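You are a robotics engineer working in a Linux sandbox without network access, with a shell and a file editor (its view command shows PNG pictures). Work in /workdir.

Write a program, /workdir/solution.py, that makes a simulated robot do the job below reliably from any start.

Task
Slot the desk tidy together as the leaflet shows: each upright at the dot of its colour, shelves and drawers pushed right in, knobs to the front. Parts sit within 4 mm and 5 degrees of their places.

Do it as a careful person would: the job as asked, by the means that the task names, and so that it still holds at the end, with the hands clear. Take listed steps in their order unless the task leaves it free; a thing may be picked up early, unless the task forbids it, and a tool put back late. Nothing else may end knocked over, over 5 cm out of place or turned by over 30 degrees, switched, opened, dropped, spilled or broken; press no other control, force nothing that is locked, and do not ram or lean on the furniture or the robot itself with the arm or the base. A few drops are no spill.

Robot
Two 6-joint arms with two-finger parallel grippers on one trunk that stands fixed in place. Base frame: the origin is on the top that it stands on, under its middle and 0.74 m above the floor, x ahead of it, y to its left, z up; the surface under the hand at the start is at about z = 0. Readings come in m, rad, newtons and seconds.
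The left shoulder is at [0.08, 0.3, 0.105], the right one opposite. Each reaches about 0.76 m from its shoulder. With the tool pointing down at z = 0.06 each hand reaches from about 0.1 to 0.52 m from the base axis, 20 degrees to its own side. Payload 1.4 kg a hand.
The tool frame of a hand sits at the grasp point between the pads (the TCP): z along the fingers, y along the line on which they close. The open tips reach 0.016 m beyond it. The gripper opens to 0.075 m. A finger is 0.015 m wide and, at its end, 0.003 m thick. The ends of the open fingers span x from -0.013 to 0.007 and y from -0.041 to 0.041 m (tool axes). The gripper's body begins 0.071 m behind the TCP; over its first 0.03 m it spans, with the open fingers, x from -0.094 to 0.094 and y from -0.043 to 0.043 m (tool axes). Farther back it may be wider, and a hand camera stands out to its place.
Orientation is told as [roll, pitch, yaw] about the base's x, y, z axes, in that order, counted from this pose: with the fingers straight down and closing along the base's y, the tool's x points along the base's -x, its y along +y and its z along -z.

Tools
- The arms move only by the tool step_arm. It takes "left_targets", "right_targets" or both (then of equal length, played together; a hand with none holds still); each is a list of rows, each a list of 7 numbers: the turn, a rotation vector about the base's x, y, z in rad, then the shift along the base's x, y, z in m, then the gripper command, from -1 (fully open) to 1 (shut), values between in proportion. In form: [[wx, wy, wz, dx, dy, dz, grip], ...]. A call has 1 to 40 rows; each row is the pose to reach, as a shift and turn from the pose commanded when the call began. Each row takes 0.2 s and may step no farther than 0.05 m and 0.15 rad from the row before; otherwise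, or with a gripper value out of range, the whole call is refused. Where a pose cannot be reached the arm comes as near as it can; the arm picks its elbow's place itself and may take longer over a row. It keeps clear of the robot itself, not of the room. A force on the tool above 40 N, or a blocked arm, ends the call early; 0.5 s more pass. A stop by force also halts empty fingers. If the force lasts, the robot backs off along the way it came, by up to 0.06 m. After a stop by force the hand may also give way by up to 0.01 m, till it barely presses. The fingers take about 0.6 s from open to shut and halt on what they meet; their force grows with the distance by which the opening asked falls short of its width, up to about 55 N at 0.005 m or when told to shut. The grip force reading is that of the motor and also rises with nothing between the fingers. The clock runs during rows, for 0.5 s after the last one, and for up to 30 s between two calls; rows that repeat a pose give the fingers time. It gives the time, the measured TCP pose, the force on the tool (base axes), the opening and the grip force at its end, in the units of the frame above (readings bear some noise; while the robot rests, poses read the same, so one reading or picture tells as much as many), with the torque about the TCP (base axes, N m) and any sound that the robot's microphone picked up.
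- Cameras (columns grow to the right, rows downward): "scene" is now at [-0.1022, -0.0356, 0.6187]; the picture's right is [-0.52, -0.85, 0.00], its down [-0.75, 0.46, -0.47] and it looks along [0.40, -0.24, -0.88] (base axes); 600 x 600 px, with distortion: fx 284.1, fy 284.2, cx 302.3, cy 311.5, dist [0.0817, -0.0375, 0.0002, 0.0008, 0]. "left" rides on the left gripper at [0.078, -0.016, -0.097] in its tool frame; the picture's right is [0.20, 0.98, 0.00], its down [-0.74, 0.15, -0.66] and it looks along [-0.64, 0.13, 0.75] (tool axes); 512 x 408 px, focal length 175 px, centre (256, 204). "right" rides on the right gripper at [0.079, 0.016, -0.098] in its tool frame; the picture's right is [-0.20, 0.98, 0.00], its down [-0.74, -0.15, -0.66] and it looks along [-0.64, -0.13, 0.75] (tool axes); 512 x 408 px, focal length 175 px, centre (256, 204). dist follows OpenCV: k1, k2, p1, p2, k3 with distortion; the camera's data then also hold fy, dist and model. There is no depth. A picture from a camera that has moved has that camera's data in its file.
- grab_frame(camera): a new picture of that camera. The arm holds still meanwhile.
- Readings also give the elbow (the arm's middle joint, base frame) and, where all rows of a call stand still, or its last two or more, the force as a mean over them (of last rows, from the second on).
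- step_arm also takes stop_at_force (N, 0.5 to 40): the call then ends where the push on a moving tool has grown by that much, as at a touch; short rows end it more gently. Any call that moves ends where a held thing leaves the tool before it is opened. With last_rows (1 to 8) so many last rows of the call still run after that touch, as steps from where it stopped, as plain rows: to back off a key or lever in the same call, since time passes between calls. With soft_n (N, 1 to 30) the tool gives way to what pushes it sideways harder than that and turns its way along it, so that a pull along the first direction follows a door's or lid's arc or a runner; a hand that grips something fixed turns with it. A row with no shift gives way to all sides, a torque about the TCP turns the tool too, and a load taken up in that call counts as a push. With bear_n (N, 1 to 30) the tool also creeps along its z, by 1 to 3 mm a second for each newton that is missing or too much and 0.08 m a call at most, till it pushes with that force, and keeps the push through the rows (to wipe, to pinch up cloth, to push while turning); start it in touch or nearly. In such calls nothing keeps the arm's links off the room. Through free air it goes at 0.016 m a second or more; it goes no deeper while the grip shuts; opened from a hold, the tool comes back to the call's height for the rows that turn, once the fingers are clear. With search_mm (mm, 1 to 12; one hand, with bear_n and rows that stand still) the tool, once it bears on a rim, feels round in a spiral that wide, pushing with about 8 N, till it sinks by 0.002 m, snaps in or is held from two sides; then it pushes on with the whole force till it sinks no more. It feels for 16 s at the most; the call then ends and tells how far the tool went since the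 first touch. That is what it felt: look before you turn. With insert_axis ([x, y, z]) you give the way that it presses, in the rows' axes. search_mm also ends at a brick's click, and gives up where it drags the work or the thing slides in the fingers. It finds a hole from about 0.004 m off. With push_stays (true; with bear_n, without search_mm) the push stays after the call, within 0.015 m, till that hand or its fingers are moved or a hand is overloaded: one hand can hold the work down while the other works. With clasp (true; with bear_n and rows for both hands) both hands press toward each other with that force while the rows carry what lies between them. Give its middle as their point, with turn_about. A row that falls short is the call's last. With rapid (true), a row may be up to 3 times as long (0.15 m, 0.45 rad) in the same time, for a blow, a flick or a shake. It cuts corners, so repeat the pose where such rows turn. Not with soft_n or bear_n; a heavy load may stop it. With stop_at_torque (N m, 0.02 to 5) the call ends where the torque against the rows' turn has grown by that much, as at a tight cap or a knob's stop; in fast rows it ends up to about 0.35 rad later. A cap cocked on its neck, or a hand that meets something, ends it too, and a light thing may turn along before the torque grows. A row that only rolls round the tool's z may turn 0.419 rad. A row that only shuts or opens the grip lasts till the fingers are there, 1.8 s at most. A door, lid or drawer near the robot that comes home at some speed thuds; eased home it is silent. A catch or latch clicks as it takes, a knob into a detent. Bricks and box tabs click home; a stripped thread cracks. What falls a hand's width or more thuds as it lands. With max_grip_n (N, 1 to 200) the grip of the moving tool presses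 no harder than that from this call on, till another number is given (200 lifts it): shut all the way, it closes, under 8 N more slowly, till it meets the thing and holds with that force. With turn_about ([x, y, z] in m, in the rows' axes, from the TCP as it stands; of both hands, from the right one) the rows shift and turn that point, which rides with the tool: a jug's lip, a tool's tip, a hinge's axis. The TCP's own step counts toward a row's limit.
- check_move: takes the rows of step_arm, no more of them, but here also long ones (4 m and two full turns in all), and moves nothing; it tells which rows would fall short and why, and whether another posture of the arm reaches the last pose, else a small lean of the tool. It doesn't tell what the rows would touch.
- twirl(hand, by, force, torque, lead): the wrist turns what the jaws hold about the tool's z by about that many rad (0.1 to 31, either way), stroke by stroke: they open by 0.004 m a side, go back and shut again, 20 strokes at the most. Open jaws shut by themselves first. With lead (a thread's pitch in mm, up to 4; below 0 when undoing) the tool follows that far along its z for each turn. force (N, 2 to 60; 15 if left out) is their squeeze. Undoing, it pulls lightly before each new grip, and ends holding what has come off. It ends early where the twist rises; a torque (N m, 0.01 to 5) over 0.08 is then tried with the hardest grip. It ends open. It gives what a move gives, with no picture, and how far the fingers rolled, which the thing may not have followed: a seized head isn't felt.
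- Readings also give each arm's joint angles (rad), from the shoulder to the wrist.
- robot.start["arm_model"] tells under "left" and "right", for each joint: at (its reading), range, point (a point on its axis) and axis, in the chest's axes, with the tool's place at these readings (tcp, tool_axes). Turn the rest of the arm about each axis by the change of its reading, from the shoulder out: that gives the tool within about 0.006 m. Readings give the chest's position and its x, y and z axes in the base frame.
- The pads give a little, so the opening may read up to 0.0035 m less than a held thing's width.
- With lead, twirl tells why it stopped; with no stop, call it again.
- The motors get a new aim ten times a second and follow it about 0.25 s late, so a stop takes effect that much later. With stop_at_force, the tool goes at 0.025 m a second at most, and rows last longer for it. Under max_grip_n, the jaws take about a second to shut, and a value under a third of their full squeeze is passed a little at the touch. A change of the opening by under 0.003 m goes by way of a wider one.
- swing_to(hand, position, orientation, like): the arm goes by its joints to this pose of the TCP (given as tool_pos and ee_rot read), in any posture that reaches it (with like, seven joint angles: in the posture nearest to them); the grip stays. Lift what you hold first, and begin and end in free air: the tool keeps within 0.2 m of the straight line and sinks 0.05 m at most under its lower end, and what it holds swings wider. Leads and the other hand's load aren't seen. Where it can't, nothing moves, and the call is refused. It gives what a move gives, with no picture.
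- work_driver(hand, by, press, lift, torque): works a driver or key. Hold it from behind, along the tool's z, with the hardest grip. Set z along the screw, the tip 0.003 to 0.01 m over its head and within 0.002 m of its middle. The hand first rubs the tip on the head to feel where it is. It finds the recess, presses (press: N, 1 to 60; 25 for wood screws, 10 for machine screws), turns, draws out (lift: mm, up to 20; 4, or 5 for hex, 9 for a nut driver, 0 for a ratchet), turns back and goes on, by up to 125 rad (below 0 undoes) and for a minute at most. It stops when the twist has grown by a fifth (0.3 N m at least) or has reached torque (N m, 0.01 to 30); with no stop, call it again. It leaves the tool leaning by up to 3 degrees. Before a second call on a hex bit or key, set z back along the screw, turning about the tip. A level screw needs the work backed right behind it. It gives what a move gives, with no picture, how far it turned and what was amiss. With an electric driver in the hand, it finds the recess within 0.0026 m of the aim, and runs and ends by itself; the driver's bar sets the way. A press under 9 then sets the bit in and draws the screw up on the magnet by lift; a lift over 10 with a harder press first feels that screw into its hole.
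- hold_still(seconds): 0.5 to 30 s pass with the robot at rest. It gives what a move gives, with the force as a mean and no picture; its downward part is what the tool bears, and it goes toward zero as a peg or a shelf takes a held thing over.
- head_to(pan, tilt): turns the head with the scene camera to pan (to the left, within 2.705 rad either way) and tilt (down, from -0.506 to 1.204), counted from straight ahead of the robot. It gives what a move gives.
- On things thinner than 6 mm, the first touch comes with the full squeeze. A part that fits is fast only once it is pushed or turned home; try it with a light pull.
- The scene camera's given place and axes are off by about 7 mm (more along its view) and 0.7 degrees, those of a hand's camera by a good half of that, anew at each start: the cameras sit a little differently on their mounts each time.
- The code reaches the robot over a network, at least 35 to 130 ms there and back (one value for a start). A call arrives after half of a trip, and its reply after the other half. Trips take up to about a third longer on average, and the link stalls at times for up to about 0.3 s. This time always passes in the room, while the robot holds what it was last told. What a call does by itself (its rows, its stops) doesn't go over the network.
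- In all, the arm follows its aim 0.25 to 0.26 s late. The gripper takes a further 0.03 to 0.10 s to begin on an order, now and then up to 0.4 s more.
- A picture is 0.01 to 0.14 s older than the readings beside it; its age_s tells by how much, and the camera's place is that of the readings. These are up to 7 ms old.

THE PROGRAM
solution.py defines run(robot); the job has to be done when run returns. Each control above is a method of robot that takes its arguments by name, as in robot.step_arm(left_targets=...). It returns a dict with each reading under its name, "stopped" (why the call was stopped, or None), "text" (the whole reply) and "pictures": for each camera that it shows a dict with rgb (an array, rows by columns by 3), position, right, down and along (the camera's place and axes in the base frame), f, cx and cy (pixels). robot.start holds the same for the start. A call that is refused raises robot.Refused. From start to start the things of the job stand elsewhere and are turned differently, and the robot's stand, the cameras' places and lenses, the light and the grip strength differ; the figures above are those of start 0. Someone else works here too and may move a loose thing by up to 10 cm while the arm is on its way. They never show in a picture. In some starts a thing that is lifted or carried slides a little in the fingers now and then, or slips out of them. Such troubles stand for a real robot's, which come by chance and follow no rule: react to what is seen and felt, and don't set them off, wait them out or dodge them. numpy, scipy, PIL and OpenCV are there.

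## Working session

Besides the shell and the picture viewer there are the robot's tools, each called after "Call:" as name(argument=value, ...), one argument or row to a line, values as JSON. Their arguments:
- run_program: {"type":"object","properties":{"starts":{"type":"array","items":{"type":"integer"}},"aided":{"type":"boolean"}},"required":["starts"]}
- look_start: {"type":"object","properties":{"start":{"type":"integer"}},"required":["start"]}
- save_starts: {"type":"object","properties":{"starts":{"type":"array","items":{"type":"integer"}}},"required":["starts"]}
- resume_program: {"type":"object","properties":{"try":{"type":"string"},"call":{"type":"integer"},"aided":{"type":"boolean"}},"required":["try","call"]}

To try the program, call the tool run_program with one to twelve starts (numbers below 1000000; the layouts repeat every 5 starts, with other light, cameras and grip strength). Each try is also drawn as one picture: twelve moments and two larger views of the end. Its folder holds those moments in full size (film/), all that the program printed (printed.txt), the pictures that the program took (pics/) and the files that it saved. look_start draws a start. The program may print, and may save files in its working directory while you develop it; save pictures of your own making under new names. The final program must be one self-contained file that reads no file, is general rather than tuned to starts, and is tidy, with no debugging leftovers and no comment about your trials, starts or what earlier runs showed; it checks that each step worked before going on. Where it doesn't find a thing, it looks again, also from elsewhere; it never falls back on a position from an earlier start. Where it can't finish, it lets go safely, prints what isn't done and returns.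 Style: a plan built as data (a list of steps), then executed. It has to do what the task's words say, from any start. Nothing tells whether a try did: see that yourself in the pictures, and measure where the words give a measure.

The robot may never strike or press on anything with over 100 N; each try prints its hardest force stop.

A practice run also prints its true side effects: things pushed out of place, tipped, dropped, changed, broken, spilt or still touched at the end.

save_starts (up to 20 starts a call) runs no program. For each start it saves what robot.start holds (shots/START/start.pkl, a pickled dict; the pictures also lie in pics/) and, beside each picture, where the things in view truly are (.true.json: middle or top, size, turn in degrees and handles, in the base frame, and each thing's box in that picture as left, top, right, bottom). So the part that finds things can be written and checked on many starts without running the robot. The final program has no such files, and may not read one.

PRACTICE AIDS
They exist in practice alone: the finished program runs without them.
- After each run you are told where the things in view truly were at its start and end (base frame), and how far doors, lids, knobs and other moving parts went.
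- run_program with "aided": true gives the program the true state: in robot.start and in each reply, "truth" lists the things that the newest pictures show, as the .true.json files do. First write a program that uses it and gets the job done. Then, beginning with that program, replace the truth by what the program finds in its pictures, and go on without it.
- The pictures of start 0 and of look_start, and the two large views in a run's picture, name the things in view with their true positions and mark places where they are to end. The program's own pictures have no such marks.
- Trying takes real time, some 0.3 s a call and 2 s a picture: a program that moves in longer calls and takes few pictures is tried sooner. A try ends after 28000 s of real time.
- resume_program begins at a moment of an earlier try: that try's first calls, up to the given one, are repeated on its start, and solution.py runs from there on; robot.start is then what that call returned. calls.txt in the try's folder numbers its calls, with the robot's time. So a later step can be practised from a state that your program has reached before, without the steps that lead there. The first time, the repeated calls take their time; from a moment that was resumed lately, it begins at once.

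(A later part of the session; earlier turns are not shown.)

View /workdir/v/a.png

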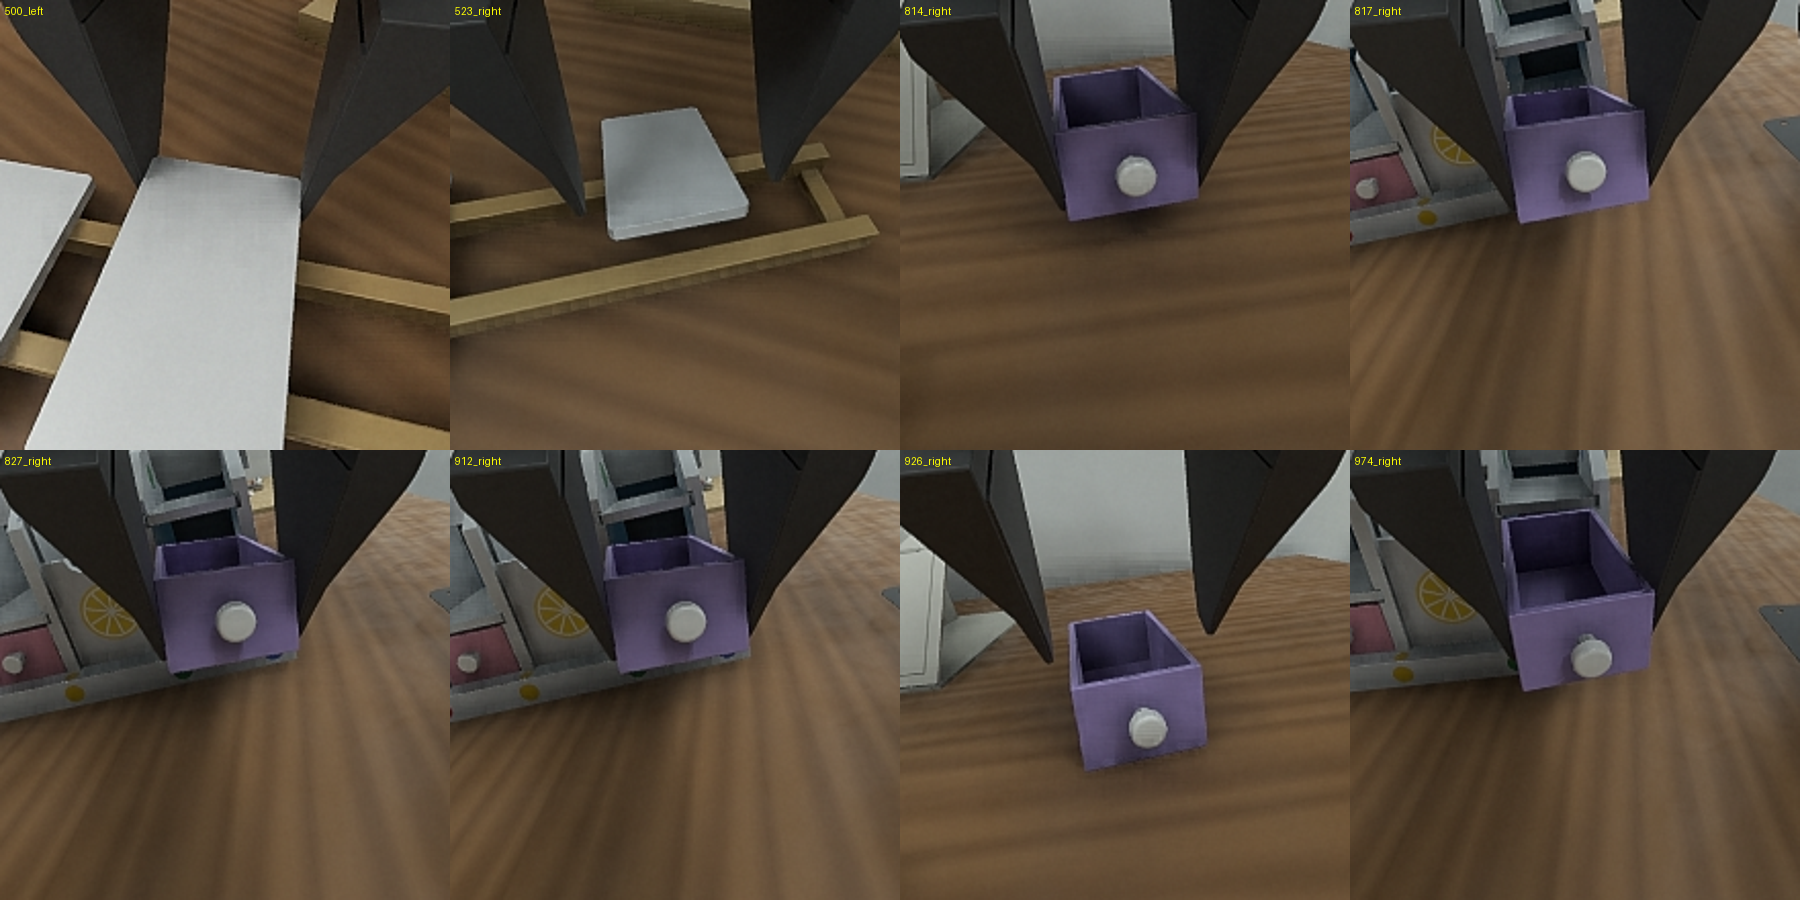

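```bash
cd /workdir; cmp solution.py /tmp/solution_034.py && echo same; wc -l solution.py; ls; ls src dev | head -100
```

```text
same
2928 solution.py
debug.txt
dev
pics
runs
shots
solution.py
src
start0
v
dev:
at.py
build.sh
c1.py
c10.py
c11.py
c2.py
c3.py
c4.py
c5.py
c6.py
c7.py
c8.py
c9.py
chk.py
d007.pkl
d1.py
d2.py
d2.sh
d3.py
d4.py
debug.txt
dry.py
e1.py
e2.py
e3.py
e4.py
e5.py
e6.py
ed.py
f1.py
f2.py
final.py
g1.py
g2.py
g3.py
g4.py
g5.py
h1.py
h2.py
h3.py
h4.py
h5.py
h6.py
h7.py
holds.sh
j1.py
j2.py
j3.py
j4.py
j5.py
k1.py
k2.py
k3.py
k4.py
kin0.py
l.sh
lib.py
log.pkl
m1.py
m10.py
m11.py
m12.py
m13.py
m14.py
m15.py
m16.py
m17.py
m18.py
m19.py
m2.py
m20.py
m21.py
m22.py
m3.py
m4.py
m5.py
m6.py
m7.py
m8.py
m9.py
many.sh
mode.py
mont.py
mounts.pkl
o.sh
one.py
p1.py
p_tmp.py
phys.py
prelude.py
pv.py
q1.py
q2.py
r1.py
r2.py
r3.py
r4.py
r5.py
r6.py
```

```bash
cd /workdir; sed -n 1,520p solution.py
```

```text
"""Slots the desk tidy together.

Solid models of the kit are laid on the edges in the cameras' pictures. That tells where things stand and, bit by
bit, how the arms truly differ from their readings. PLAN, near the end, lists the steps; run carries them out.
"""

from contextlib import contextmanager, suppress
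from dataclasses import dataclass, replace
from functools import cache, cached_property, partial
from itertools import cycle, islice, permutations, product
from operator import itemgetter

import cv2
import numpy as np
from scipy.spatial import ConvexHull
from scipy.spatial.transform import Rotation

MM = 0.001
DEG = np.pi / 180
HANDS = ("left", "right")
X, Y, Z = np.eye(3)


# ---------------------------------------------------------------- poses

def turn(vector):
    """Rotation matrix of a rotation vector."""
    return cv2.Rodrigues(np.array(vector, float))[0]


def turn_vector(matrix):
    """Rotation vector of a rotation matrix."""
    return Rotation.from_matrix(matrix[:3, :3]).as_rotvec()


def frame(rotation=None, origin=(0, 0, 0)):
    pose = np.eye(4)
    if rotation is not None:
        pose[:3, :3] = rotation
    pose[:3, 3] = origin
    return pose


def frames(rotations, origins):
    """Many poses at once."""
    poses = np.tile(np.eye(4), (len(origins), 1, 1))
    poses[:, :3, :3], poses[:, :3, 3] = rotations, origins
    return poses


def shift(x=0.0, y=0.0, z=0.0):
    return frame(None, (x, y, z))


def spin(x=0.0, y=0.0, z=0.0):
    return frame(turn((x, y, z)))


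def inverse(pose):
    return frame(pose[:3, :3].T, -pose[:3, :3].T @ pose[:3, 3])


def apply(pose, points):
    return np.asarray(points) @ pose[:3, :3].T + pose[:3, 3]


def apply_each(poses, points):
    """The points under each of many poses."""
    return points @ poses[:, :3, :3].transpose(0, 2, 1) + poses[:, None, :3, 3]


def twist_pose(twist):
    """Pose of six numbers: shift, then rotation vector."""
    return frame(turn(twist[3:]), twist[:3])


def pose_twist(pose):
    return np.r_[pose[:3, 3], turn_vector(pose)]


def at(x=0.0, y=0.0, z=0.0):
    """A shift given in mm."""
    return shift(x * MM, y * MM, z * MM)


def on_table(x, y, yaw):
    return frame(turn((0, 0, yaw)), (x, y, 0))


def heading(pose):
    return np.arctan2(pose[1, 0], pose[0, 0])


def flattened(pose):
    return on_table(*pose[:2, 3], heading(pose))


def turn_between(first, last):
    return norm(turn_vector(inverse(first) @ last))


def apart(first, last):
    """How far two poses are from each other, with a turn counted as the way of a point 0.1 m out."""
    return norm(last[:3, 3] - first[:3, 3]) + 0.1 * turn_between(first, last)


def between(first, last, share):
    """The pose a share of the way along the straight line from first to last."""
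    rotation = turn(share * turn_vector(last[:3, :3] @ first[:3, :3].T)) @ first[:3, :3]
    return frame(rotation, first[:3, 3] + share * (last[:3, 3] - first[:3, 3]))


def grid(*axes):
    """All combinations of the values of some axes, one to a row."""
    return np.stack(np.meshgrid(*axes, indexing="ij"), axis=-1).reshape(-1, len(axes))


def best_first(options):
    """Options that each begin with a score: sorted by it, and without it."""
    return [option[1:] for option in sorted(options, key=lambda option: -option[0])]


def norm(vectors):
    return np.linalg.norm(vectors, axis=-1)


def cross(a, b):
    return np.stack([a[..., 1] * b[..., 2] - a[..., 2] * b[..., 1],
                     a[..., 2] * b[..., 0] - a[..., 0] * b[..., 2],
                     a[..., 0] * b[..., 1] - a[..., 1] * b[..., 0]], axis=-1)


# ---------------------------------------------------------------- solid models

PAINTS = {
    "white": (200, 200, 198), "table": (132, 97, 67), "pine": (170, 142, 98), "board": (83, 130, 160),
    "red": (192, 80, 77), "yellow": (205, 172, 77), "green": (82, 146, 94), "blue": (70, 100, 166),
    "pink": (185, 114, 128), "mint": (116, 160, 120), "purple": (130, 110, 162), "black": (35, 35, 35)}
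PAINT_INDEX = {name: index for index, name in enumerate(PAINTS)}
PAINT_RGB = np.array(list(PAINTS.values()), float)


class Prism:
    """An outline (mm) drawn out along one axis; the outline's coordinates are the other two axes."""

    def __init__(self, outline, axis, low, high, paint="white"):
        outline = np.array(outline, float) * MM
        following = np.roll(outline, -1, axis=0)
        if np.sum(outline[:, 0] * following[:, 1] - outline[:, 1] * following[:, 0]) < 0:
            outline = outline[::-1]
        self.corner = outline
        self.side = np.roll(outline, -1, axis=0) - outline
        self.outward = self.side[:, ::-1] * (1, -1) / norm(self.side)[:, None]
        self.axis, self.plane = axis, [k for k in range(3) if k != axis]
        self.low, self.high = sorted((low * MM, high * MM))
        self.paint = PAINT_INDEX[paint]
        self.bounds = np.array([self.lift(outline.min(0), self.low), self.lift(outline.max(0), self.high)])

    def lift(self, flat, level):
        points = np.zeros(np.shape(flat)[:-1] + (3,))
        points[..., self.plane] = flat
        points[..., self.axis] = level
        return points

    def encloses(self, flat):
        above = flat[:, 1:] - self.corner[:, 1]
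        spans = (above < 0) != (above < self.side[:, 1])
        edge = self.corner[:, 0] + above * self.side[:, 0] / (self.side[:, 1] + 1e-12)
        return np.sum(spans & (flat[:, :1] < edge), axis=1) % 2 == 1

    def contains(self, points):
        level = points[:, self.axis]
        return (level > self.low) & (level < self.high) & self.encloses(points[:, self.plane])

    def cast(self, eye, rays):
        """Ray parameter of the first hit (inf for none) and the normal there."""
        reach, normal = np.full(len(rays), np.inf), np.zeros((len(rays), 3))
        slabs = (self.bounds[:, None] - eye) / (rays + 1e-12)
        near = np.flatnonzero(np.maximum(slabs.min(0).max(1), 0) <= slabs.max(0).min(1))
        if len(near) == 0:
            return reach, normal
        flat, rise, start = rays[near][:, self.plane], rays[near, self.axis] + 1e-12, eye[self.plane]
        facing = flat @ self.outward.T
        t = np.sum((self.corner - start) * self.outward, axis=1) / np.minimum(facing, -1e-12)
        along = (t * (flat @ self.side.T) + np.sum((start - self.corner) * self.side, axis=1))
        level = eye[self.axis] + t * rise[:, None]
        t[(facing >= 0) | (t < 0) | (along < 0) | (along > np.sum(self.side ** 2, axis=1))
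          | (level < self.low) | (level > self.high)] = np.inf
        wall = t.min(1)
        cap = (np.where(rise > 0, self.low, self.high) - eye[self.axis]) / rise
        cap[(cap < 0) | ~self.encloses(start + cap[:, None] * flat)] = np.inf
        reach[near] = np.minimum(wall, cap)
        normal[near] = np.where((cap < wall)[:, None], self.lift(0 * flat, -np.sign(rise)),
                                self.lift(self.outward[t.argmin(1)], 0))
        return reach, normal

    def inner_points(self):
        return self.lift(0.6 * self.corner + 0.4 * self.corner.mean(0), (self.low + self.high) / 2)

    def edges(self):
        for level in (self.low, self.high):
            yield from zip(self.lift(self.corner, level), self.lift(self.corner + self.side, level))
        sharp = self.corner[np.sum(self.outward * np.roll(self.outward, 1, axis=0), axis=1) < 0.8]
        yield from zip(self.lift(sharp, self.low), self.lift(sharp, self.high))


def rectangle(u0, u1, v0, v1):
    return [(u0, v0), (u1, v0), (u1, v1), (u0, v1)]


def circle(u, v, radius, sides=12):
    angle = (np.arange(sides) + 0.5) * 2 * np.pi / sides
    radius = radius * 2 / (1 + np.cos(np.pi / sides))
    return np.c_[u + radius * np.cos(angle), v + radius * np.sin(angle)]


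def mirrored(half):
    """A whole outline from its right half."""
    return list(half) + [(-u, v) for u, v in reversed(half) if u]


def band(outline, axis, low, high):
    """The piece of an outline that lies between two levels of one coordinate."""
    outline = list(np.array(outline, float))
    for level, sign in ((low, 1), (high, -1)):
        kept = []
        for first, last in zip(outline, outline[1:] + outline[:1]):
            a, b = sign * (first[axis] - level), sign * (last[axis] - level)
            kept += [first] * int(a >= 0) + ([first + (last - first) * a / (a - b)] if a * b < 0 else [])
        outline = kept
    return outline


def block(x0, x1, y0, y1, z0, z1, paint="white"):
    return Prism(rectangle(x0, x1, y0, y1), 2, z0, z1, paint)


def spot(outline, axis, level, paint):
    return Prism(outline, axis, level - 0.03, level + 0.03, paint)


class Hull:
    """The convex wrapping of some corners."""

    def __init__(self, corners):
        wrap = ConvexHull(corners)
        self.corners, self.facets = corners[wrap.vertices], corners[wrap.simplices]
        self.planes = np.unique(wrap.equations.round(5), axis=0)
        self.bounds = np.array([corners.min(0), corners.max(0)])

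    def distance(self, points):
        return (points @ self.planes[:, :3].T + self.planes[:, 3]).max(-1)

    @cache
    def dots(self, spacing):
        """The corners, and points strewn over the surface."""
        share = np.array([(i, j, 24 - i - j) for i in range(25) for j in range(25 - i)]) / 24
        points = np.r_[self.corners, (share @ self.facets).reshape(-1, 3)]
        first = np.unique(np.floor(points / spacing + 0.37), axis=0, return_index=True)[1]
        return points[np.union1d(first, np.arange(len(self.corners)))]

    def patches(self, count):
        """Points that each stand for an equal share of the surface, and the normals there."""
        normals = cross(self.facets[:, 1] - self.facets[:, 0], self.facets[:, 2] - self.facets[:, 0])
        chosen = np.searchsorted(np.cumsum(norm(normals)), (np.arange(count) + 0.5) / count * norm(normals).sum())
        u, v = np.outer((0.7549, 0.5698), np.arange(count)) % 1
        shares = np.c_[np.minimum(u, v), np.abs(u - v), 1 - np.maximum(u, v)]
        return np.einsum("nk,nkc->nc", shares, self.facets[chosen]), (normals / norm(normals)[:, None])[chosen]


class Shape:
    """Prisms and thin painted marks on them, with points strung along all their real edges."""

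    SPACING = 2.5 * MM

    def __init__(self, solids, marks=()):
        self.solids, self.prisms = list(solids), list(solids) + list(marks)
        points, tangents = self.string(edge for solid in self.solids for edge in solid.edges())
        real = self.is_crease(points, tangents)
        points, tangents = points[real], tangents[real]
        for mark in marks:
            level = (mark.low + mark.high) / 2
            rim = self.string(zip(mark.lift(mark.corner, level), mark.lift(mark.corner + mark.side, level)))
            points, tangents = np.r_[points, rim[0]], np.r_[tangents, rim[1]]
        unique = np.sort(np.unique(np.round(points / (0.6 * MM)), axis=0, return_index=True)[1])
        self.points, self.tangents = points[unique], tangents[unique]
        self.hull = Hull(np.concatenate([solid.lift(solid.corner, level) for solid in self.solids
                                         for level in (solid.low, solid.high)]))
        self.bounds, self.middle = self.hull.bounds, self.hull.bounds.mean(0)
        self.paint = self.solids[0].paint

    def string(self, edges):
        points, tangents = [], []
        for first, last in edges:
            length = norm(last - first)
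            count = max(1, round(length / self.SPACING))
            points.append(first + np.outer((np.arange(count) + 0.5) / count, last - first))
            tangents.append(np.tile((last - first) / length, (count, 1)))
        return np.concatenate(points), np.concatenate(tangents)

    def contains(self, points):
        return np.any([solid.contains(points) for solid in self.solids], axis=0)

    def flips(self, pose):
        """A pose, and those in which the shape is turned over in the same place."""
        return [pose @ shift(*self.middle) @ spin(*np.pi * axis) @ shift(*-self.middle) for axis in (0 * X, X, Y, Z)]

    def is_crease(self, points, tangents):
        first = cross(tangents, np.array([0.36, 0.48, 0.8]))
        first /= norm(first)[:, None]
        second = cross(tangents, first)
        filled = sum(self.contains(points + 0.1 * MM * (np.cos(angle) * first + np.sin(angle) * second))
                     .astype(int) for angle in (np.arange(12) + 0.3) * np.pi / 6)
        return (filled > 0) & (filled < 12) & (filled != 6)


class Wires(Shape):
    """Bare lines (mm) that hide nothing."""

    def __init__(self, lines):
        lines = [np.array(line, float) * MM for line in lines]
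        self.points, self.tangents = self.string(edge for line in lines for edge in zip(line, line[1:]))
        self.prisms, self.bounds = [], np.zeros((2, 3))


def cast(bodies, eye, rays):
    """First hits of rays on (shape, pose) pairs: ray parameter, normal, paint and the body's index."""
    reach, normal = np.full(len(rays), np.inf), np.zeros((len(rays), 3))
    paint, owner = np.full(len(rays), -1), np.full(len(rays), -1)
    for index, (shape, pose) in enumerate(bodies):
        local_eye, local = apply(inverse(pose), eye), rays @ pose[:3, :3]
        slabs = (shape.bounds[:, None] + [[[-MM]], [[MM]]] - local_eye) / (local + 1e-12)
        near = np.flatnonzero(np.maximum(slabs.min(0).max(1), 0) <= slabs.max(0).min(1))
        for prism in shape.prisms if len(near) else ():
            t, n = prism.cast(local_eye, local[near])
            closer = t < reach[near]
            hit = near[closer]
            reach[hit], normal[hit] = t[closer], n[closer] @ pose[:3, :3].T
            paint[hit], owner[hit] = prism.paint, index
    return reach, normal, paint, owner


# ---------------------------------------------------------------- the kit, in mm
# Each part's own frame is turned as it stands in the tidy: x to the right, y to the back, z up.

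SLOT_X = {"red": -96.5, "yellow": -36.5, "green": 36.5, "blue": 96.5}
SHELF_LEVELS = (57.5, 102.0)
PANEL_Y, RAIL_Y, BOARD_Y = -39.3, 25.0, 45.3


def base_shape():
    edges = [-111] + [x + side for x in SLOT_X.values() for side in (-4.75, 4.75)] + [111]
    solids = [block(-105, 105, -50, 50, 0, 5), block(-111, 111, -58, -36.2, 0, 20),
              block(-111, 111, 30.2, 42.1, 0, 20), block(-111, 111, 48.6, 58, 0, 20),
              block(-111, -80.2, 42.1, 48.6, 0, 20), block(80.2, 111, 42.1, 48.6, 0, 20)]
    solids += [block(left, right, -36.2, 30.2, 0, 20) for left, right in zip(edges[::2], edges[1::2])]
    return Shape(solids, [spot(circle(x, -52.6, 4.3), 2, 20, colour) for colour, x in SLOT_X.items()])


def upright_shape(colour, left, right):
    """left and right tell the grooves of each face: "panel", or the number of shelves."""
    profile = [(-36, 7), (-35, 6), (29, 6), (30, 7), (30, 20), (42, 20), (42, 148), (28.3, 148), (28.3, 134),
               (21.7, 134), (21.7, 148), (0, 148), (-16, 142.5), (-48, 117), (-48, 20), (-36, 20)]
    solids = [Prism(profile, 0, -1.5, 1.5)]
    for side, grooves in ((-1, left), (1, right)):
        if grooves == "panel":
            axis, cuts = 0, [PANEL_Y - 3.3, PANEL_Y + 3.3]
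        else:
            axis, cuts = 1, [level + rise for level in SHELF_LEVELS[:grooves] for rise in (0, 6.6)]
        cuts = [-200] + cuts + [200]
        solids += [Prism(band(profile, axis, low, high), 0, 1.5 * side, 4.5 * side)
                   for low, high in zip(cuts[::2], cuts[1::2])]
    marks = [spot(circle(3, 130, 8.5), 0, side, colour) for side in (-4.5, 4.5)]
    return Shape(solids, marks + [spot(rectangle(-3.8, 3.8, 0.5, 18), 2, 148, colour)])


def board_shape():
    return Shape([Prism(mirrored([(80, 6), (80, 20), (101, 20), (101, 124)]), 1, -3, 3, "board")])


def rail_shape():
    notch = [(-7.2, 0), (-4.8, 5), (-4.8, 14), (4.8, 14), (4.8, 5), (7.2, 0)]
    outline = [(SLOT_X[colour] + x, z) for colour in ("green", "blue") for x, z in notch]
    outline += [(111, 0), (111, 34), (105, 40)]
    outline += [(26 * np.cos(a), 41 + 26 * np.sin(a)) for a in np.linspace(-0.04, 1.4, 6)]
    ears = [spot(circle(x, 52.8, 4.8), 1, -3, "black") for x in (-15.2, 15.2)]
    return Shape([Prism(mirrored(outline), 1, -3, 3)], ears)


def panel_shape():
    outline = mirrored([(33, 0), (35, 2), (35, 74), (16, 74), (13.5, 68), (7.5, 63.3), (0, 62)])
    return Shape([Prism(outline, 1, -3, 3)], [spot(circle(0, 35, 20, 16), 1, -3, "yellow")])


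def shelf_shape():
    return Shape([Prism(mirrored([(26.5, -45), (28.5, -43), (28.5, 43), (26.5, 45)]), 2, 0, 6)])


def drawer_shape(paint):
    solids = [block(-24.5, 24.5, -44, 44, 0, 3, paint), Prism(circle(0, 18, 6.5, 10), 1, -56, -51),
              Prism(circle(0, 18, 3.5, 8), 1, -51, -44)]
    for side in (-1, 1):
        solids += [block(*sorted((21.5 * side, 24.5 * side)), -44, 44, 0, 35, paint),
                   block(-24.5, 24.5, *sorted((41 * side, 44 * side)), 0, 35, paint)]
    return Shape(solids)


def rest_shape():
    return Shape([block(-125, 125, y - 5, y + 5, 0, 14, "pine") for y in (-22, 22)])


# ---------------------------------------------------------------- the gripper, in mm in the tool's frame

def finger_lines(hand, opening):
    """The edges of the two fingers that stand out in the hand's own camera."""
    lines = []
    for near, (bend, top) in ((True, ((25.2, -53.8), -61.5)), (False, ((22.9, -48.5), -68))):
        outer = [(5.9, 2.7, 15), (5.9, 7.5, -11.7), (5.9, *bend), (5.9, bend[0], top)]
        outer += [(-24, bend[0], top)] * near
        side = -1 if near == (hand == "left") else 1
        lines += [[(x, side * (y + opening / MM / 2), z) for x, y, z in line]
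                  for line in (outer, [(-5.3, -0.5, 14.9), (-48.4, 2.1, -32.2)])]
    return lines


def gripper_lumps(opening):
    """Corners of convex lumps that together cover the fingers and the gripper's body."""
    cuts = [(-6, 0, 3, 16), (-30, 1, 7.6, -12), (-66, 3, 25, -50), (-90, 4, 25.5, -68)]
    lumps = []
    for side in (-1, 1):
        rings = [[(x, side * (y + opening / MM / 2), z) for x in (6, back) for y in (inner, outer)]
                 for back, inner, outer, z in cuts]
        lumps += [lower + upper for lower, upper in zip(rings, rings[1:])]
    lumps.append([(x, y, z) for x in (6, -94) for y in (-48, 48) for z in (-63, -100)])
    lumps.append([(x, y, z) for x in (-14, -74) for y in (-30, 30) for z in (-100, -165)])
    return np.array(lumps) * MM


# ---------------------------------------------------------------- pictures

TABLE = np.array([(0.05, -0.93), (0.56, 0.93)])
HEADINGS = np.arange(-84, 90, 12) * DEG
SURE, LIKELY = 0.72, 0.41


class View:
    """A picture with its lens, and the camera's pose as read and as believed."""

    def __init__(self, picture):
        self.rgb = cv2.GaussianBlur(picture["rgb"].astype(np.float32), (0, 0), 0.5)
        self.focal = np.array([picture["f"], picture.get("fy", picture["f"])])
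        self.centre = np.array([picture["cx"], picture["cy"]]) - 0.5
        self.dist = np.array(picture.get("dist", np.zeros(5)), float)
        axes = Rotation.from_matrix(np.c_[picture["right"], picture["down"], picture["along"]])
        self.read = frame(axes.as_matrix(), picture["position"])
        self.pose = self.read.copy()
        self.size = np.array(self.rgb.shape[1::-1])
        self.blind = np.zeros(self.rgb.shape[:2], bool)

    def pixels(self, points):
        """Where points given in the camera's frame fall in the picture."""
        flat = points[..., :2] / np.maximum(points[..., 2:], 1e-3)
        if self.dist.any():
            k1, k2, p1, p2, _ = self.dist
            x, y = flat[..., 0], flat[..., 1]
            r2 = np.minimum(x * x + y * y, 2.0)
            scale = 1 + k1 * r2 + k2 * r2 * r2
            flat = np.stack([x * scale + 2 * p1 * x * y + p2 * (r2 + 2 * x * x),
                             y * scale + 2 * p2 * x * y + p1 * (r2 + 2 * y * y)], axis=-1)
        return flat * self.focal + self.centre

    def pixels_per_mm(self, point):
        return MM * self.focal[0] / norm(self.pose[:3, 3] - point)

    def rays(self, pixels):
        """Directions in the camera's frame, with a depth of one."""
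        flat = (np.asarray(pixels, float) - self.centre) / self.focal
        if self.dist.any():
            flat = cv2.undistortPoints(flat.reshape(-1, 1, 2), np.eye(3), self.dist).reshape(flat.shape)
        return np.concatenate([flat, np.ones(flat.shape[:-1] + (1,))], axis=-1)

    def shows(self, pixels, border=2):
        inside = np.all((pixels > border) & (pixels < self.size - 1 - border), axis=-1)
        column, row = np.moveaxis(np.clip(np.round(pixels), 0, self.size - 1).astype(int), -1, 0)
        return inside & ~self.blind[row, column]

    def colours(self, pixels):
        mesh = pixels.reshape(len(pixels), -1, 2).astype(np.float32)
        found = cv2.remap(self.rgb, mesh, None, cv2.INTER_CUBIC, borderMode=cv2.BORDER_REPLICATE)
        return found.reshape(pixels.shape[:-1] + (3,))

    def covered(self, lumps, rim):
        """The pixels that convex lumps (sets of points in the base frame) cover, widened by a rim."""
        mask = np.zeros(self.blind.shape, np.uint8)
        for lump in lumps:
            local = apply(inverse(self.pose), lump)
            if local[:, 2].max() > 0.01:
                pixels = np.clip(self.pixels(local[local[:, 2] > 0.01]), -3000, 3000)
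                cv2.fillConvexPoly(mask, cv2.convexHull(pixels.round().astype(np.int32)), 1)
        return cv2.dilate(mask, np.ones((2 * rim + 1,) * 2, np.uint8)) > 0

    @cached_property
    def likeness(self):
        """How much each pixel looks like each paint, with the light judged by the table's wood."""
        tint = np.log(self.rgb + 8)
        wood = (np.diff(tint, axis=2) < -0.15).all(2) & ~self.blind
        if wood.sum() > 2000:
            tint += np.log(np.add(PAINTS["table"], 8)) - np.median(tint[wood], axis=0)
        likeness = []
        for name, rgb in PAINTS.items():
            miss = tint - np.log(np.add(rgb, 8), dtype=np.float32)
            light = miss.mean(2)
            hue = np.sum((miss - light[..., None]) ** 2, axis=2) / (0.12 if name in SLOT_X else 0.08) ** 2
            likeness.append(np.exp(-0.5 * (hue + ((light - np.clip(light, -1.1, 0.4)) / 0.15) ** 2)))
        return np.stack(likeness, axis=-1)

    def read_off(self, layers, points, hidden):
        """The values of some layers of this picture at points of the base frame; zero where these cannot be seen."""
        local = apply(inverse(self.pose), points)
        pixels = self.pixels(local)
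```

```bash
cd /workdir; grep -n -i -E "debug|truth|open\(|imwrite|pickle|np\.save|np\.load|start [0-9]|earlier run|trial|TODO|FIXME|print\(" solution.py | head -60; ls runs | tail -5; ls src
```

```text
2903:            print(f"Trying again to {step.title}: {trouble}.")
2926:            print(f"Stopped: {trouble}. Not done:", "; ".join(step.title for step in PLAN[number:]))
2928:    print("The desk tidy is together.")
034_start93
034_start94
034_start97
034_start98
034_start99
_head.py
a_geom.py
b_shape.py
c_parts.py
d_vision.py
e_kin.py
f_room.py
g_arm.py
h_bench.py
i_survey.py
j_kinds.py
k_choose.py
l_handle.py
m_tuck.py
n_run.py
```

```bash
cd /workdir; cat src/n_run.py; cat src/j_kinds.py
```

```text
# ---------------------------------------------------------------- the plan

def fitting(title, parts, kind, home):
    return Step(title, fit_part, parts, kind, home)


FITTINGS = [
    fitting("stand the back board in the base", ("back board",), BOARD, at(y=BOARD_Y)),
    *[fitting(f"stand the {colour} upright at its dot", (colour + " upright",), UPRIGHT, at(x))
      for colour, x in SLOT_X.items()],
    fitting("slot the panda rail over the uprights", ("panda rail",), RAIL, at(0, RAIL_Y, 120)),
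    fitting("slide the lemon panel down the middle", ("lemon panel",), PANEL, at(0, PANEL_Y, 20)),
    fitting("push in the left shelf", SHELVES, SHELF, at(-66.5, -3, SHELF_LEVELS[0] + 0.3)),
    fitting("push in the lower right shelf", SHELVES, SHELF, at(66.5, -3, SHELF_LEVELS[0] + 0.3)),
    fitting("push in the upper right shelf", SHELVES, SHELF, at(66.5, -3, SHELF_LEVELS[1] + 0.3)),
    fitting("push in the pink drawer", ("pink drawer",), DRAWER, at(-66.5, -3, 20)),
    fitting("push in the mint drawer", ("mint drawer",), DRAWER, at(66.5, -3, 20)),
    fitting("push in the purple drawer", ("purple drawer",), DRAWER, at(66.5, -3, SHELF_LEVELS[0] + 6.1)),
]

PLAN = [
    Step("find the parts", survey),
    Step("set the base down within reach", place_base),
    *FITTINGS,
    Step("check the shelves and drawers", check_slides),
    Step("press the back board upright", right_board, kind=BOARD_TOP, home=at(y=BOARD_Y)),
]


# ---------------------------------------------------------------- carrying it out

def recover(bench, step):
    """After trouble: gets hands and things into a state from which a step can begin anew.

    A part that has to go back into a holder's slot stays in the hand for one more try.
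    """
    hold = bench.hold
    if hold and hold.is_firm:
        hold.troubles += 1
        if hold.troubles > 1 or hold.kind in (SHELF, DRAWER) or not hold.depth:
            put_away(bench)
    with suppress(Trouble):
        if bench.hold and not hold.is_firm:
            spot = hold.part.middle
            release(bench, *hold.origin)
            seek(bench, hold.part, spot)
        elif hold is None and step.action is place_base:
            for thing in bench.carried(Ground):
                seek(bench, thing)
            for root in bench.standing():
                bench.inspect(root)
        elif hold is None and step not in bench.fitted:
            for part in bench.loose(step.parts):
                seek(bench, part)
    bench.stand_back()
    if step is FITTINGS[0] and bench.hold is None and not bench.fitted:
        place_base(bench, step)


def attempt(bench, step):
    for tries_left in (3, 2, 1, 0):
        try:
            return step.action(bench, step)
        except Trouble as trouble:
            if not tries_left:
                raise
            print(f"Trying again to {step.title}: {trouble}.")
            debug("TROUBLE", trouble)
            recover(bench, step)


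def let_go(bench):
    """Puts away what a hand still holds, and takes both hands clear."""
    if bench.hold:
        put_away(bench)
    if bench.hold and not bench.hold.is_firm:
        with suppress(Trouble):
            release(bench, *bench.hold.origin)
    for arm in bench.arms:
        with suppress(Trouble):
            bench.park(arm)


def run(robot):
    bench = Bench(robot)
    for number, step in enumerate(PLAN):
        try:
            debug("STEP", number, step.title, checkpoint(bench, number))
            attempt(bench, step)
        except Trouble as trouble:
            let_go(bench)
            print(f"Stopped: {trouble}. Not done:", "; ".join(step.title for step in PLAN[number:]))
            return
    print("The desk tidy is together.")
# ---------------------------------------------------------------- how each kind of part is held and fitted

@dataclass(frozen=True, eq=False)
class Grip:
    """The tool's pose on a part, the fingers' opening round it and on it (mm), the most that it is worth,
    and the direction in which the open fingers come off."""

    pose: np.ndarray
    opening: float
    thickness: float
    worth: float = 0.25
    way_out: tuple = (0, 0, 1)


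@dataclass(frozen=True, eq=False)
class Kind:
    """Lengths are in mm, angles in degrees and forces in N; poses and points are in the part's own frame.

    grips serve for fitting the part, spare_grips and waists only for moving it; lift takes it out of its holder.
    end is the middle of the end that goes in first, with x across the part's thickness, y along the end and
    z the way in. half is that end's half size, depth the way from the slot's mouth to home, and least_hold
    how far it has to be in before it is let go. push_at is where the fingertips push it home.
    The rest tells a Tuck how to go about it: which corners may lead, how the part is tilted and set in from
    the walls, from how far it comes, how it touches and pushes, and how it is shifted in each new try.
    """

    grips: list
    lift: float
    end: np.ndarray = None
    half: tuple = (0, 0)
    depth: float = 0
    least_hold: float = 0
    run_up: float = 6
    stand_off: float = 0
    corners: tuple = ((1, 1), (-1, -1), (1, -1), (-1, 1))
    tilt: tuple = (6, 0)
    inset: tuple = (3, 0)
    backing: float = 0
    weigh: float = 0
    touch: tuple = (1.5, 1.5)
    force: float = 1.5
    wiggle: float = 0.7
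    push_at: tuple = None
    spare_grips: tuple = ()
    waists: tuple = ()
    offsets: tuple = (0, 0, -1, 1, 1, -1, 0, 0)
    straddle: float = 0

    @property
    def slides_level(self):
        return abs(self.end[2, 2]) < 0.5


def end_frame(point, across, way):
    return at(*point) @ frame(np.c_[across, cross(way, across), way])


def plate_grips(opening, *rows):
    """Grips from above on a plate that faces y, looking along it either way: (offset, height, lean)."""
    return [Grip(grip_pose((side * x, 0, z), 90 - 90 * side, lean), opening, 6)
            for x, z, lean in rows for side in (1, -1)]


def tip_grips(point, leans, *sizes, facing=90):
    """Grips told by the point where the fingertips come."""
    return [Grip(grip_pose(point, facing, lean) @ at(z=-16), *sizes) for lean in leans]


def waists(axis, thickness, *points):
    """Places at which a part is so thick along an axis, and may be pinched from any side."""
    return [(axis, thickness, point) for point in points]


@cache
def pinches(kind, shape):
    """The grips on a part's waists with which the open hand stays off the part."""
    grips = []
    for (axis, thickness, point), lean, roll in product(kind.waists, np.arange(0, 360, 22.5) * DEG, (0, np.pi)):
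        opening, depth = min(thickness + 20, 75), 3 - 6 * min(abs(np.sin(lean)), abs(np.cos(lean)))
        pose = end_frame(point, np.roll(axis, -1), np.roll(axis, 1)) @ spin(y=lean) @ spin(z=roll) @ at(z=depth - 16)
        edges = np.concatenate([apply(inverse(pose @ at(z=-back)), shape.points) for back in (0, 10, 25)])
        if min(hull.distance(edges).min() for hull in gripper_hulls(opening)) > 2 * MM:
            grips.append(Grip(pose, opening, thickness, 0.25 * (opening - thickness) / 20 + 0.05, tuple(-pose[:3, 2])))
    return grips


def slot_grips(x, y, leans, *sizes):
    """Grips on the base with the fingers in two of its slots."""
    return [Grip(grip_pose((x, side * y - 3, 24), -90 * side, lean), *sizes) for lean in leans for side in (-1, 1)]


BASE = Kind(
    grips=slot_grips(0, 0, (0, 12, 22, 30, -15), 69, 64) + slot_grips(-66.5, 0, (0, 15, -15), 56, 51, 0.06)
    + slot_grips(66.5, 0, (0, 15, -15), 56, 51, 0.06),
    lift=25)

BOARD = Kind(
    grips=plate_grips(24, (-10, 92, 12), (-10, 92, 0), (-10, 92, 25), (-10, 108, 38), (-10, 108, -12), (-10, 108, 50),
                      (-50, 92, 12), (-50, 108, 38)),
    lift=26, end=end_frame((0, 0, 6), Y, -Z), half=(3, 80), depth=14, least_hold=14, tilt=(7, 3), inset=(3, 4),
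    push_at=(0, 0, 124), waists=waists(Y, 6, *grid((-78, 0, 78), [0], (35, 100))))

BOARD_TOP = replace(BOARD, end=end_frame((0, -3, 116), X, -Y), depth=6, force=1, push_at=(0, 3, 118))

UPRIGHT = Kind(
    grips=[Grip(grip_pose((0, y, z), facing, lean), 24, 9) for y, z, facing, lean in (
        (-8, 122, 90, 12), (-8, 124, 90, 0), (-12, 118, 90, 25), (-15, 115, 90, 37), (-20, 110, 90, 50),
        (-25, 105, 90, 62), (8, 126, -90, 0), (8, 126, -90, 15), (8, 126, -90, 30))],
    lift=26, end=end_frame((0, -3, 6), X, -Z), half=(4.5, 33), depth=14, least_hold=14, stand_off=25,
    corners=((1, 1), (-1, 1)), tilt=(7, 7), backing=6, wiggle=1.2, push_at=(0, 9, 148),
    waists=waists(Y, 66, (0, -3, 10)) + waists(X, 9, *grid([0], (-22, 22), (35, 83)), (0, 0, 126)))

RAIL = Kind(
    grips=plate_grips(24, (0, 48, 15), (0, 48, 0), (-10, 42, 15), (0, 48, 30), (0, 48, 45), (0, 35, 0), (0, 35, 12),
                      (-60, 32, 30), (-60, 32, 45)),
    lift=26, end=end_frame((0, 0, 14), Y, -Z), half=(3, 100), depth=14, least_hold=12, run_up=20, tilt=(8, 0),
    wiggle=0.5, push_at=(0, 0, 66), offsets=(0, 2, -2, 0, -3.5, 3.5, 1, -1), straddle=14,
    waists=waists(Z, 40, *grid((-66, 66), [0], [20])) + waists(Y, 6, *grid((-70, 0, 70), [0], [20])))

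PANEL = Kind(
    grips=plate_grips(22, (0, 56, 28), (-10, 58, 15), (-15, 45, 15), (-15, 45, 30), (-22, 68, 0), (0, 56, 45),
                      (-20, 34, 15), (8, 35, 0), (0, 35, 10)),
    lift=26, end=end_frame((0, 0, 0), Y, -Z), half=(3, 35), depth=103, least_hold=25, run_up=8, corners=((1, 1),),
    tilt=(1.5, 0), inset=(2, 0), touch=(-1, 0), push_at=(0, 0, 62),
    waists=waists(X, 70, (0, 0, 12), (0, 0, 37)) + waists(Z, 63, (0, 0, 31.5))
    + waists(Y, 6, *grid((-18, 18), [0], (18, 52))))

SHELF = Kind(
    grips=[grip for lean, y in ((25, -39), (15, -39), (35, -37), (5, -38), (45, -34.5))
           for grip in tip_grips((0, y, -5), [lean], 72, 57)],
    lift=22, end=end_frame((0, 45, 3), -Z, Y), half=(3, 28.5), depth=90, least_hold=22, corners=((1, 1), (-1, 1)),
    tilt=(7, 0), touch=(3, 1), force=1, wiggle=1.2, push_at=(0, -45, 3),
    spare_grips=tip_grips((0, 38, -2), (0, -15, 15, -30), 72, 57)
    + tip_grips((0, 0, 2), (0, 15, 30, -15), 72, 57, 0.03),
    waists=waists(X, 57, *grid([0], (-28, 0, 28), [3])) + waists(Z, 6, *grid((-12, 12), (-28, 28), [3])))

DRAWER = Kind(
    grips=tip_grips((0, -32, 8), (25, 35, 15, 45, 5), 68, 49),
    lift=22, end=end_frame((0, 44, 17.5), X, Y), half=(24.5, 17.5), depth=89, least_hold=34, corners=((1, 1), (-1, 1)),
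    tilt=(6, 6), inset=(2, 5), weigh=0.8, touch=(4, 0.6), force=1, push_at=(0, -56, 18),
    spare_grips=tip_grips((0, 0, 8), (0, 20, -20, 40), 68, 49) + tip_grips((0, 30, 8), (0, -20, -35), 68, 49)
    + [grip for x in (-23, 23) for grip in tip_grips((x, 0, 19), (0, 20, -20, 40), 16, 3, 0.05)]
    + [grip for facing in (0, 180) for grip in tip_grips((0, 42.5, 22), (0, 20, 35), 16, 3, 0.05, facing=facing)],
    waists=waists(X, 49, *grid([0], (-28, 0, 28), [17])) + waists(Z, 35, *grid((-12, 12), (-28, 28), [17.5])))


@dataclass(frozen=True, eq=False)
class Step:
    """One line of the plan: an action, and for a part: which ones would do, their kind and the home in the base."""

    title: str
    action: object
    parts: tuple = ()
    kind: Kind = None
    home: np.ndarray = None

    @cached_property
    def mouth(self):
        """Where the part's leading end enters, in the base's frame."""
        return self.home @ self.kind.end @ at(z=-self.kind.depth)

    def seat(self, depth, corner=(0, 0)):
        """The part's pose in the base at some depth, tilted so that a corner leads."""
        tilt = np.multiply(self.kind.tilt, corner) * DEG
        return self.mouth @ at(z=depth) @ spin(tilt[1], -tilt[0]) @ inverse(self.kind.end)

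    def depth_of(self, seat):
        """How far in the middle of the leading end is, for a pose of the part in the base."""
        return (inverse(self.mouth) @ seat @ self.kind.end)[2, 3] / MM
```

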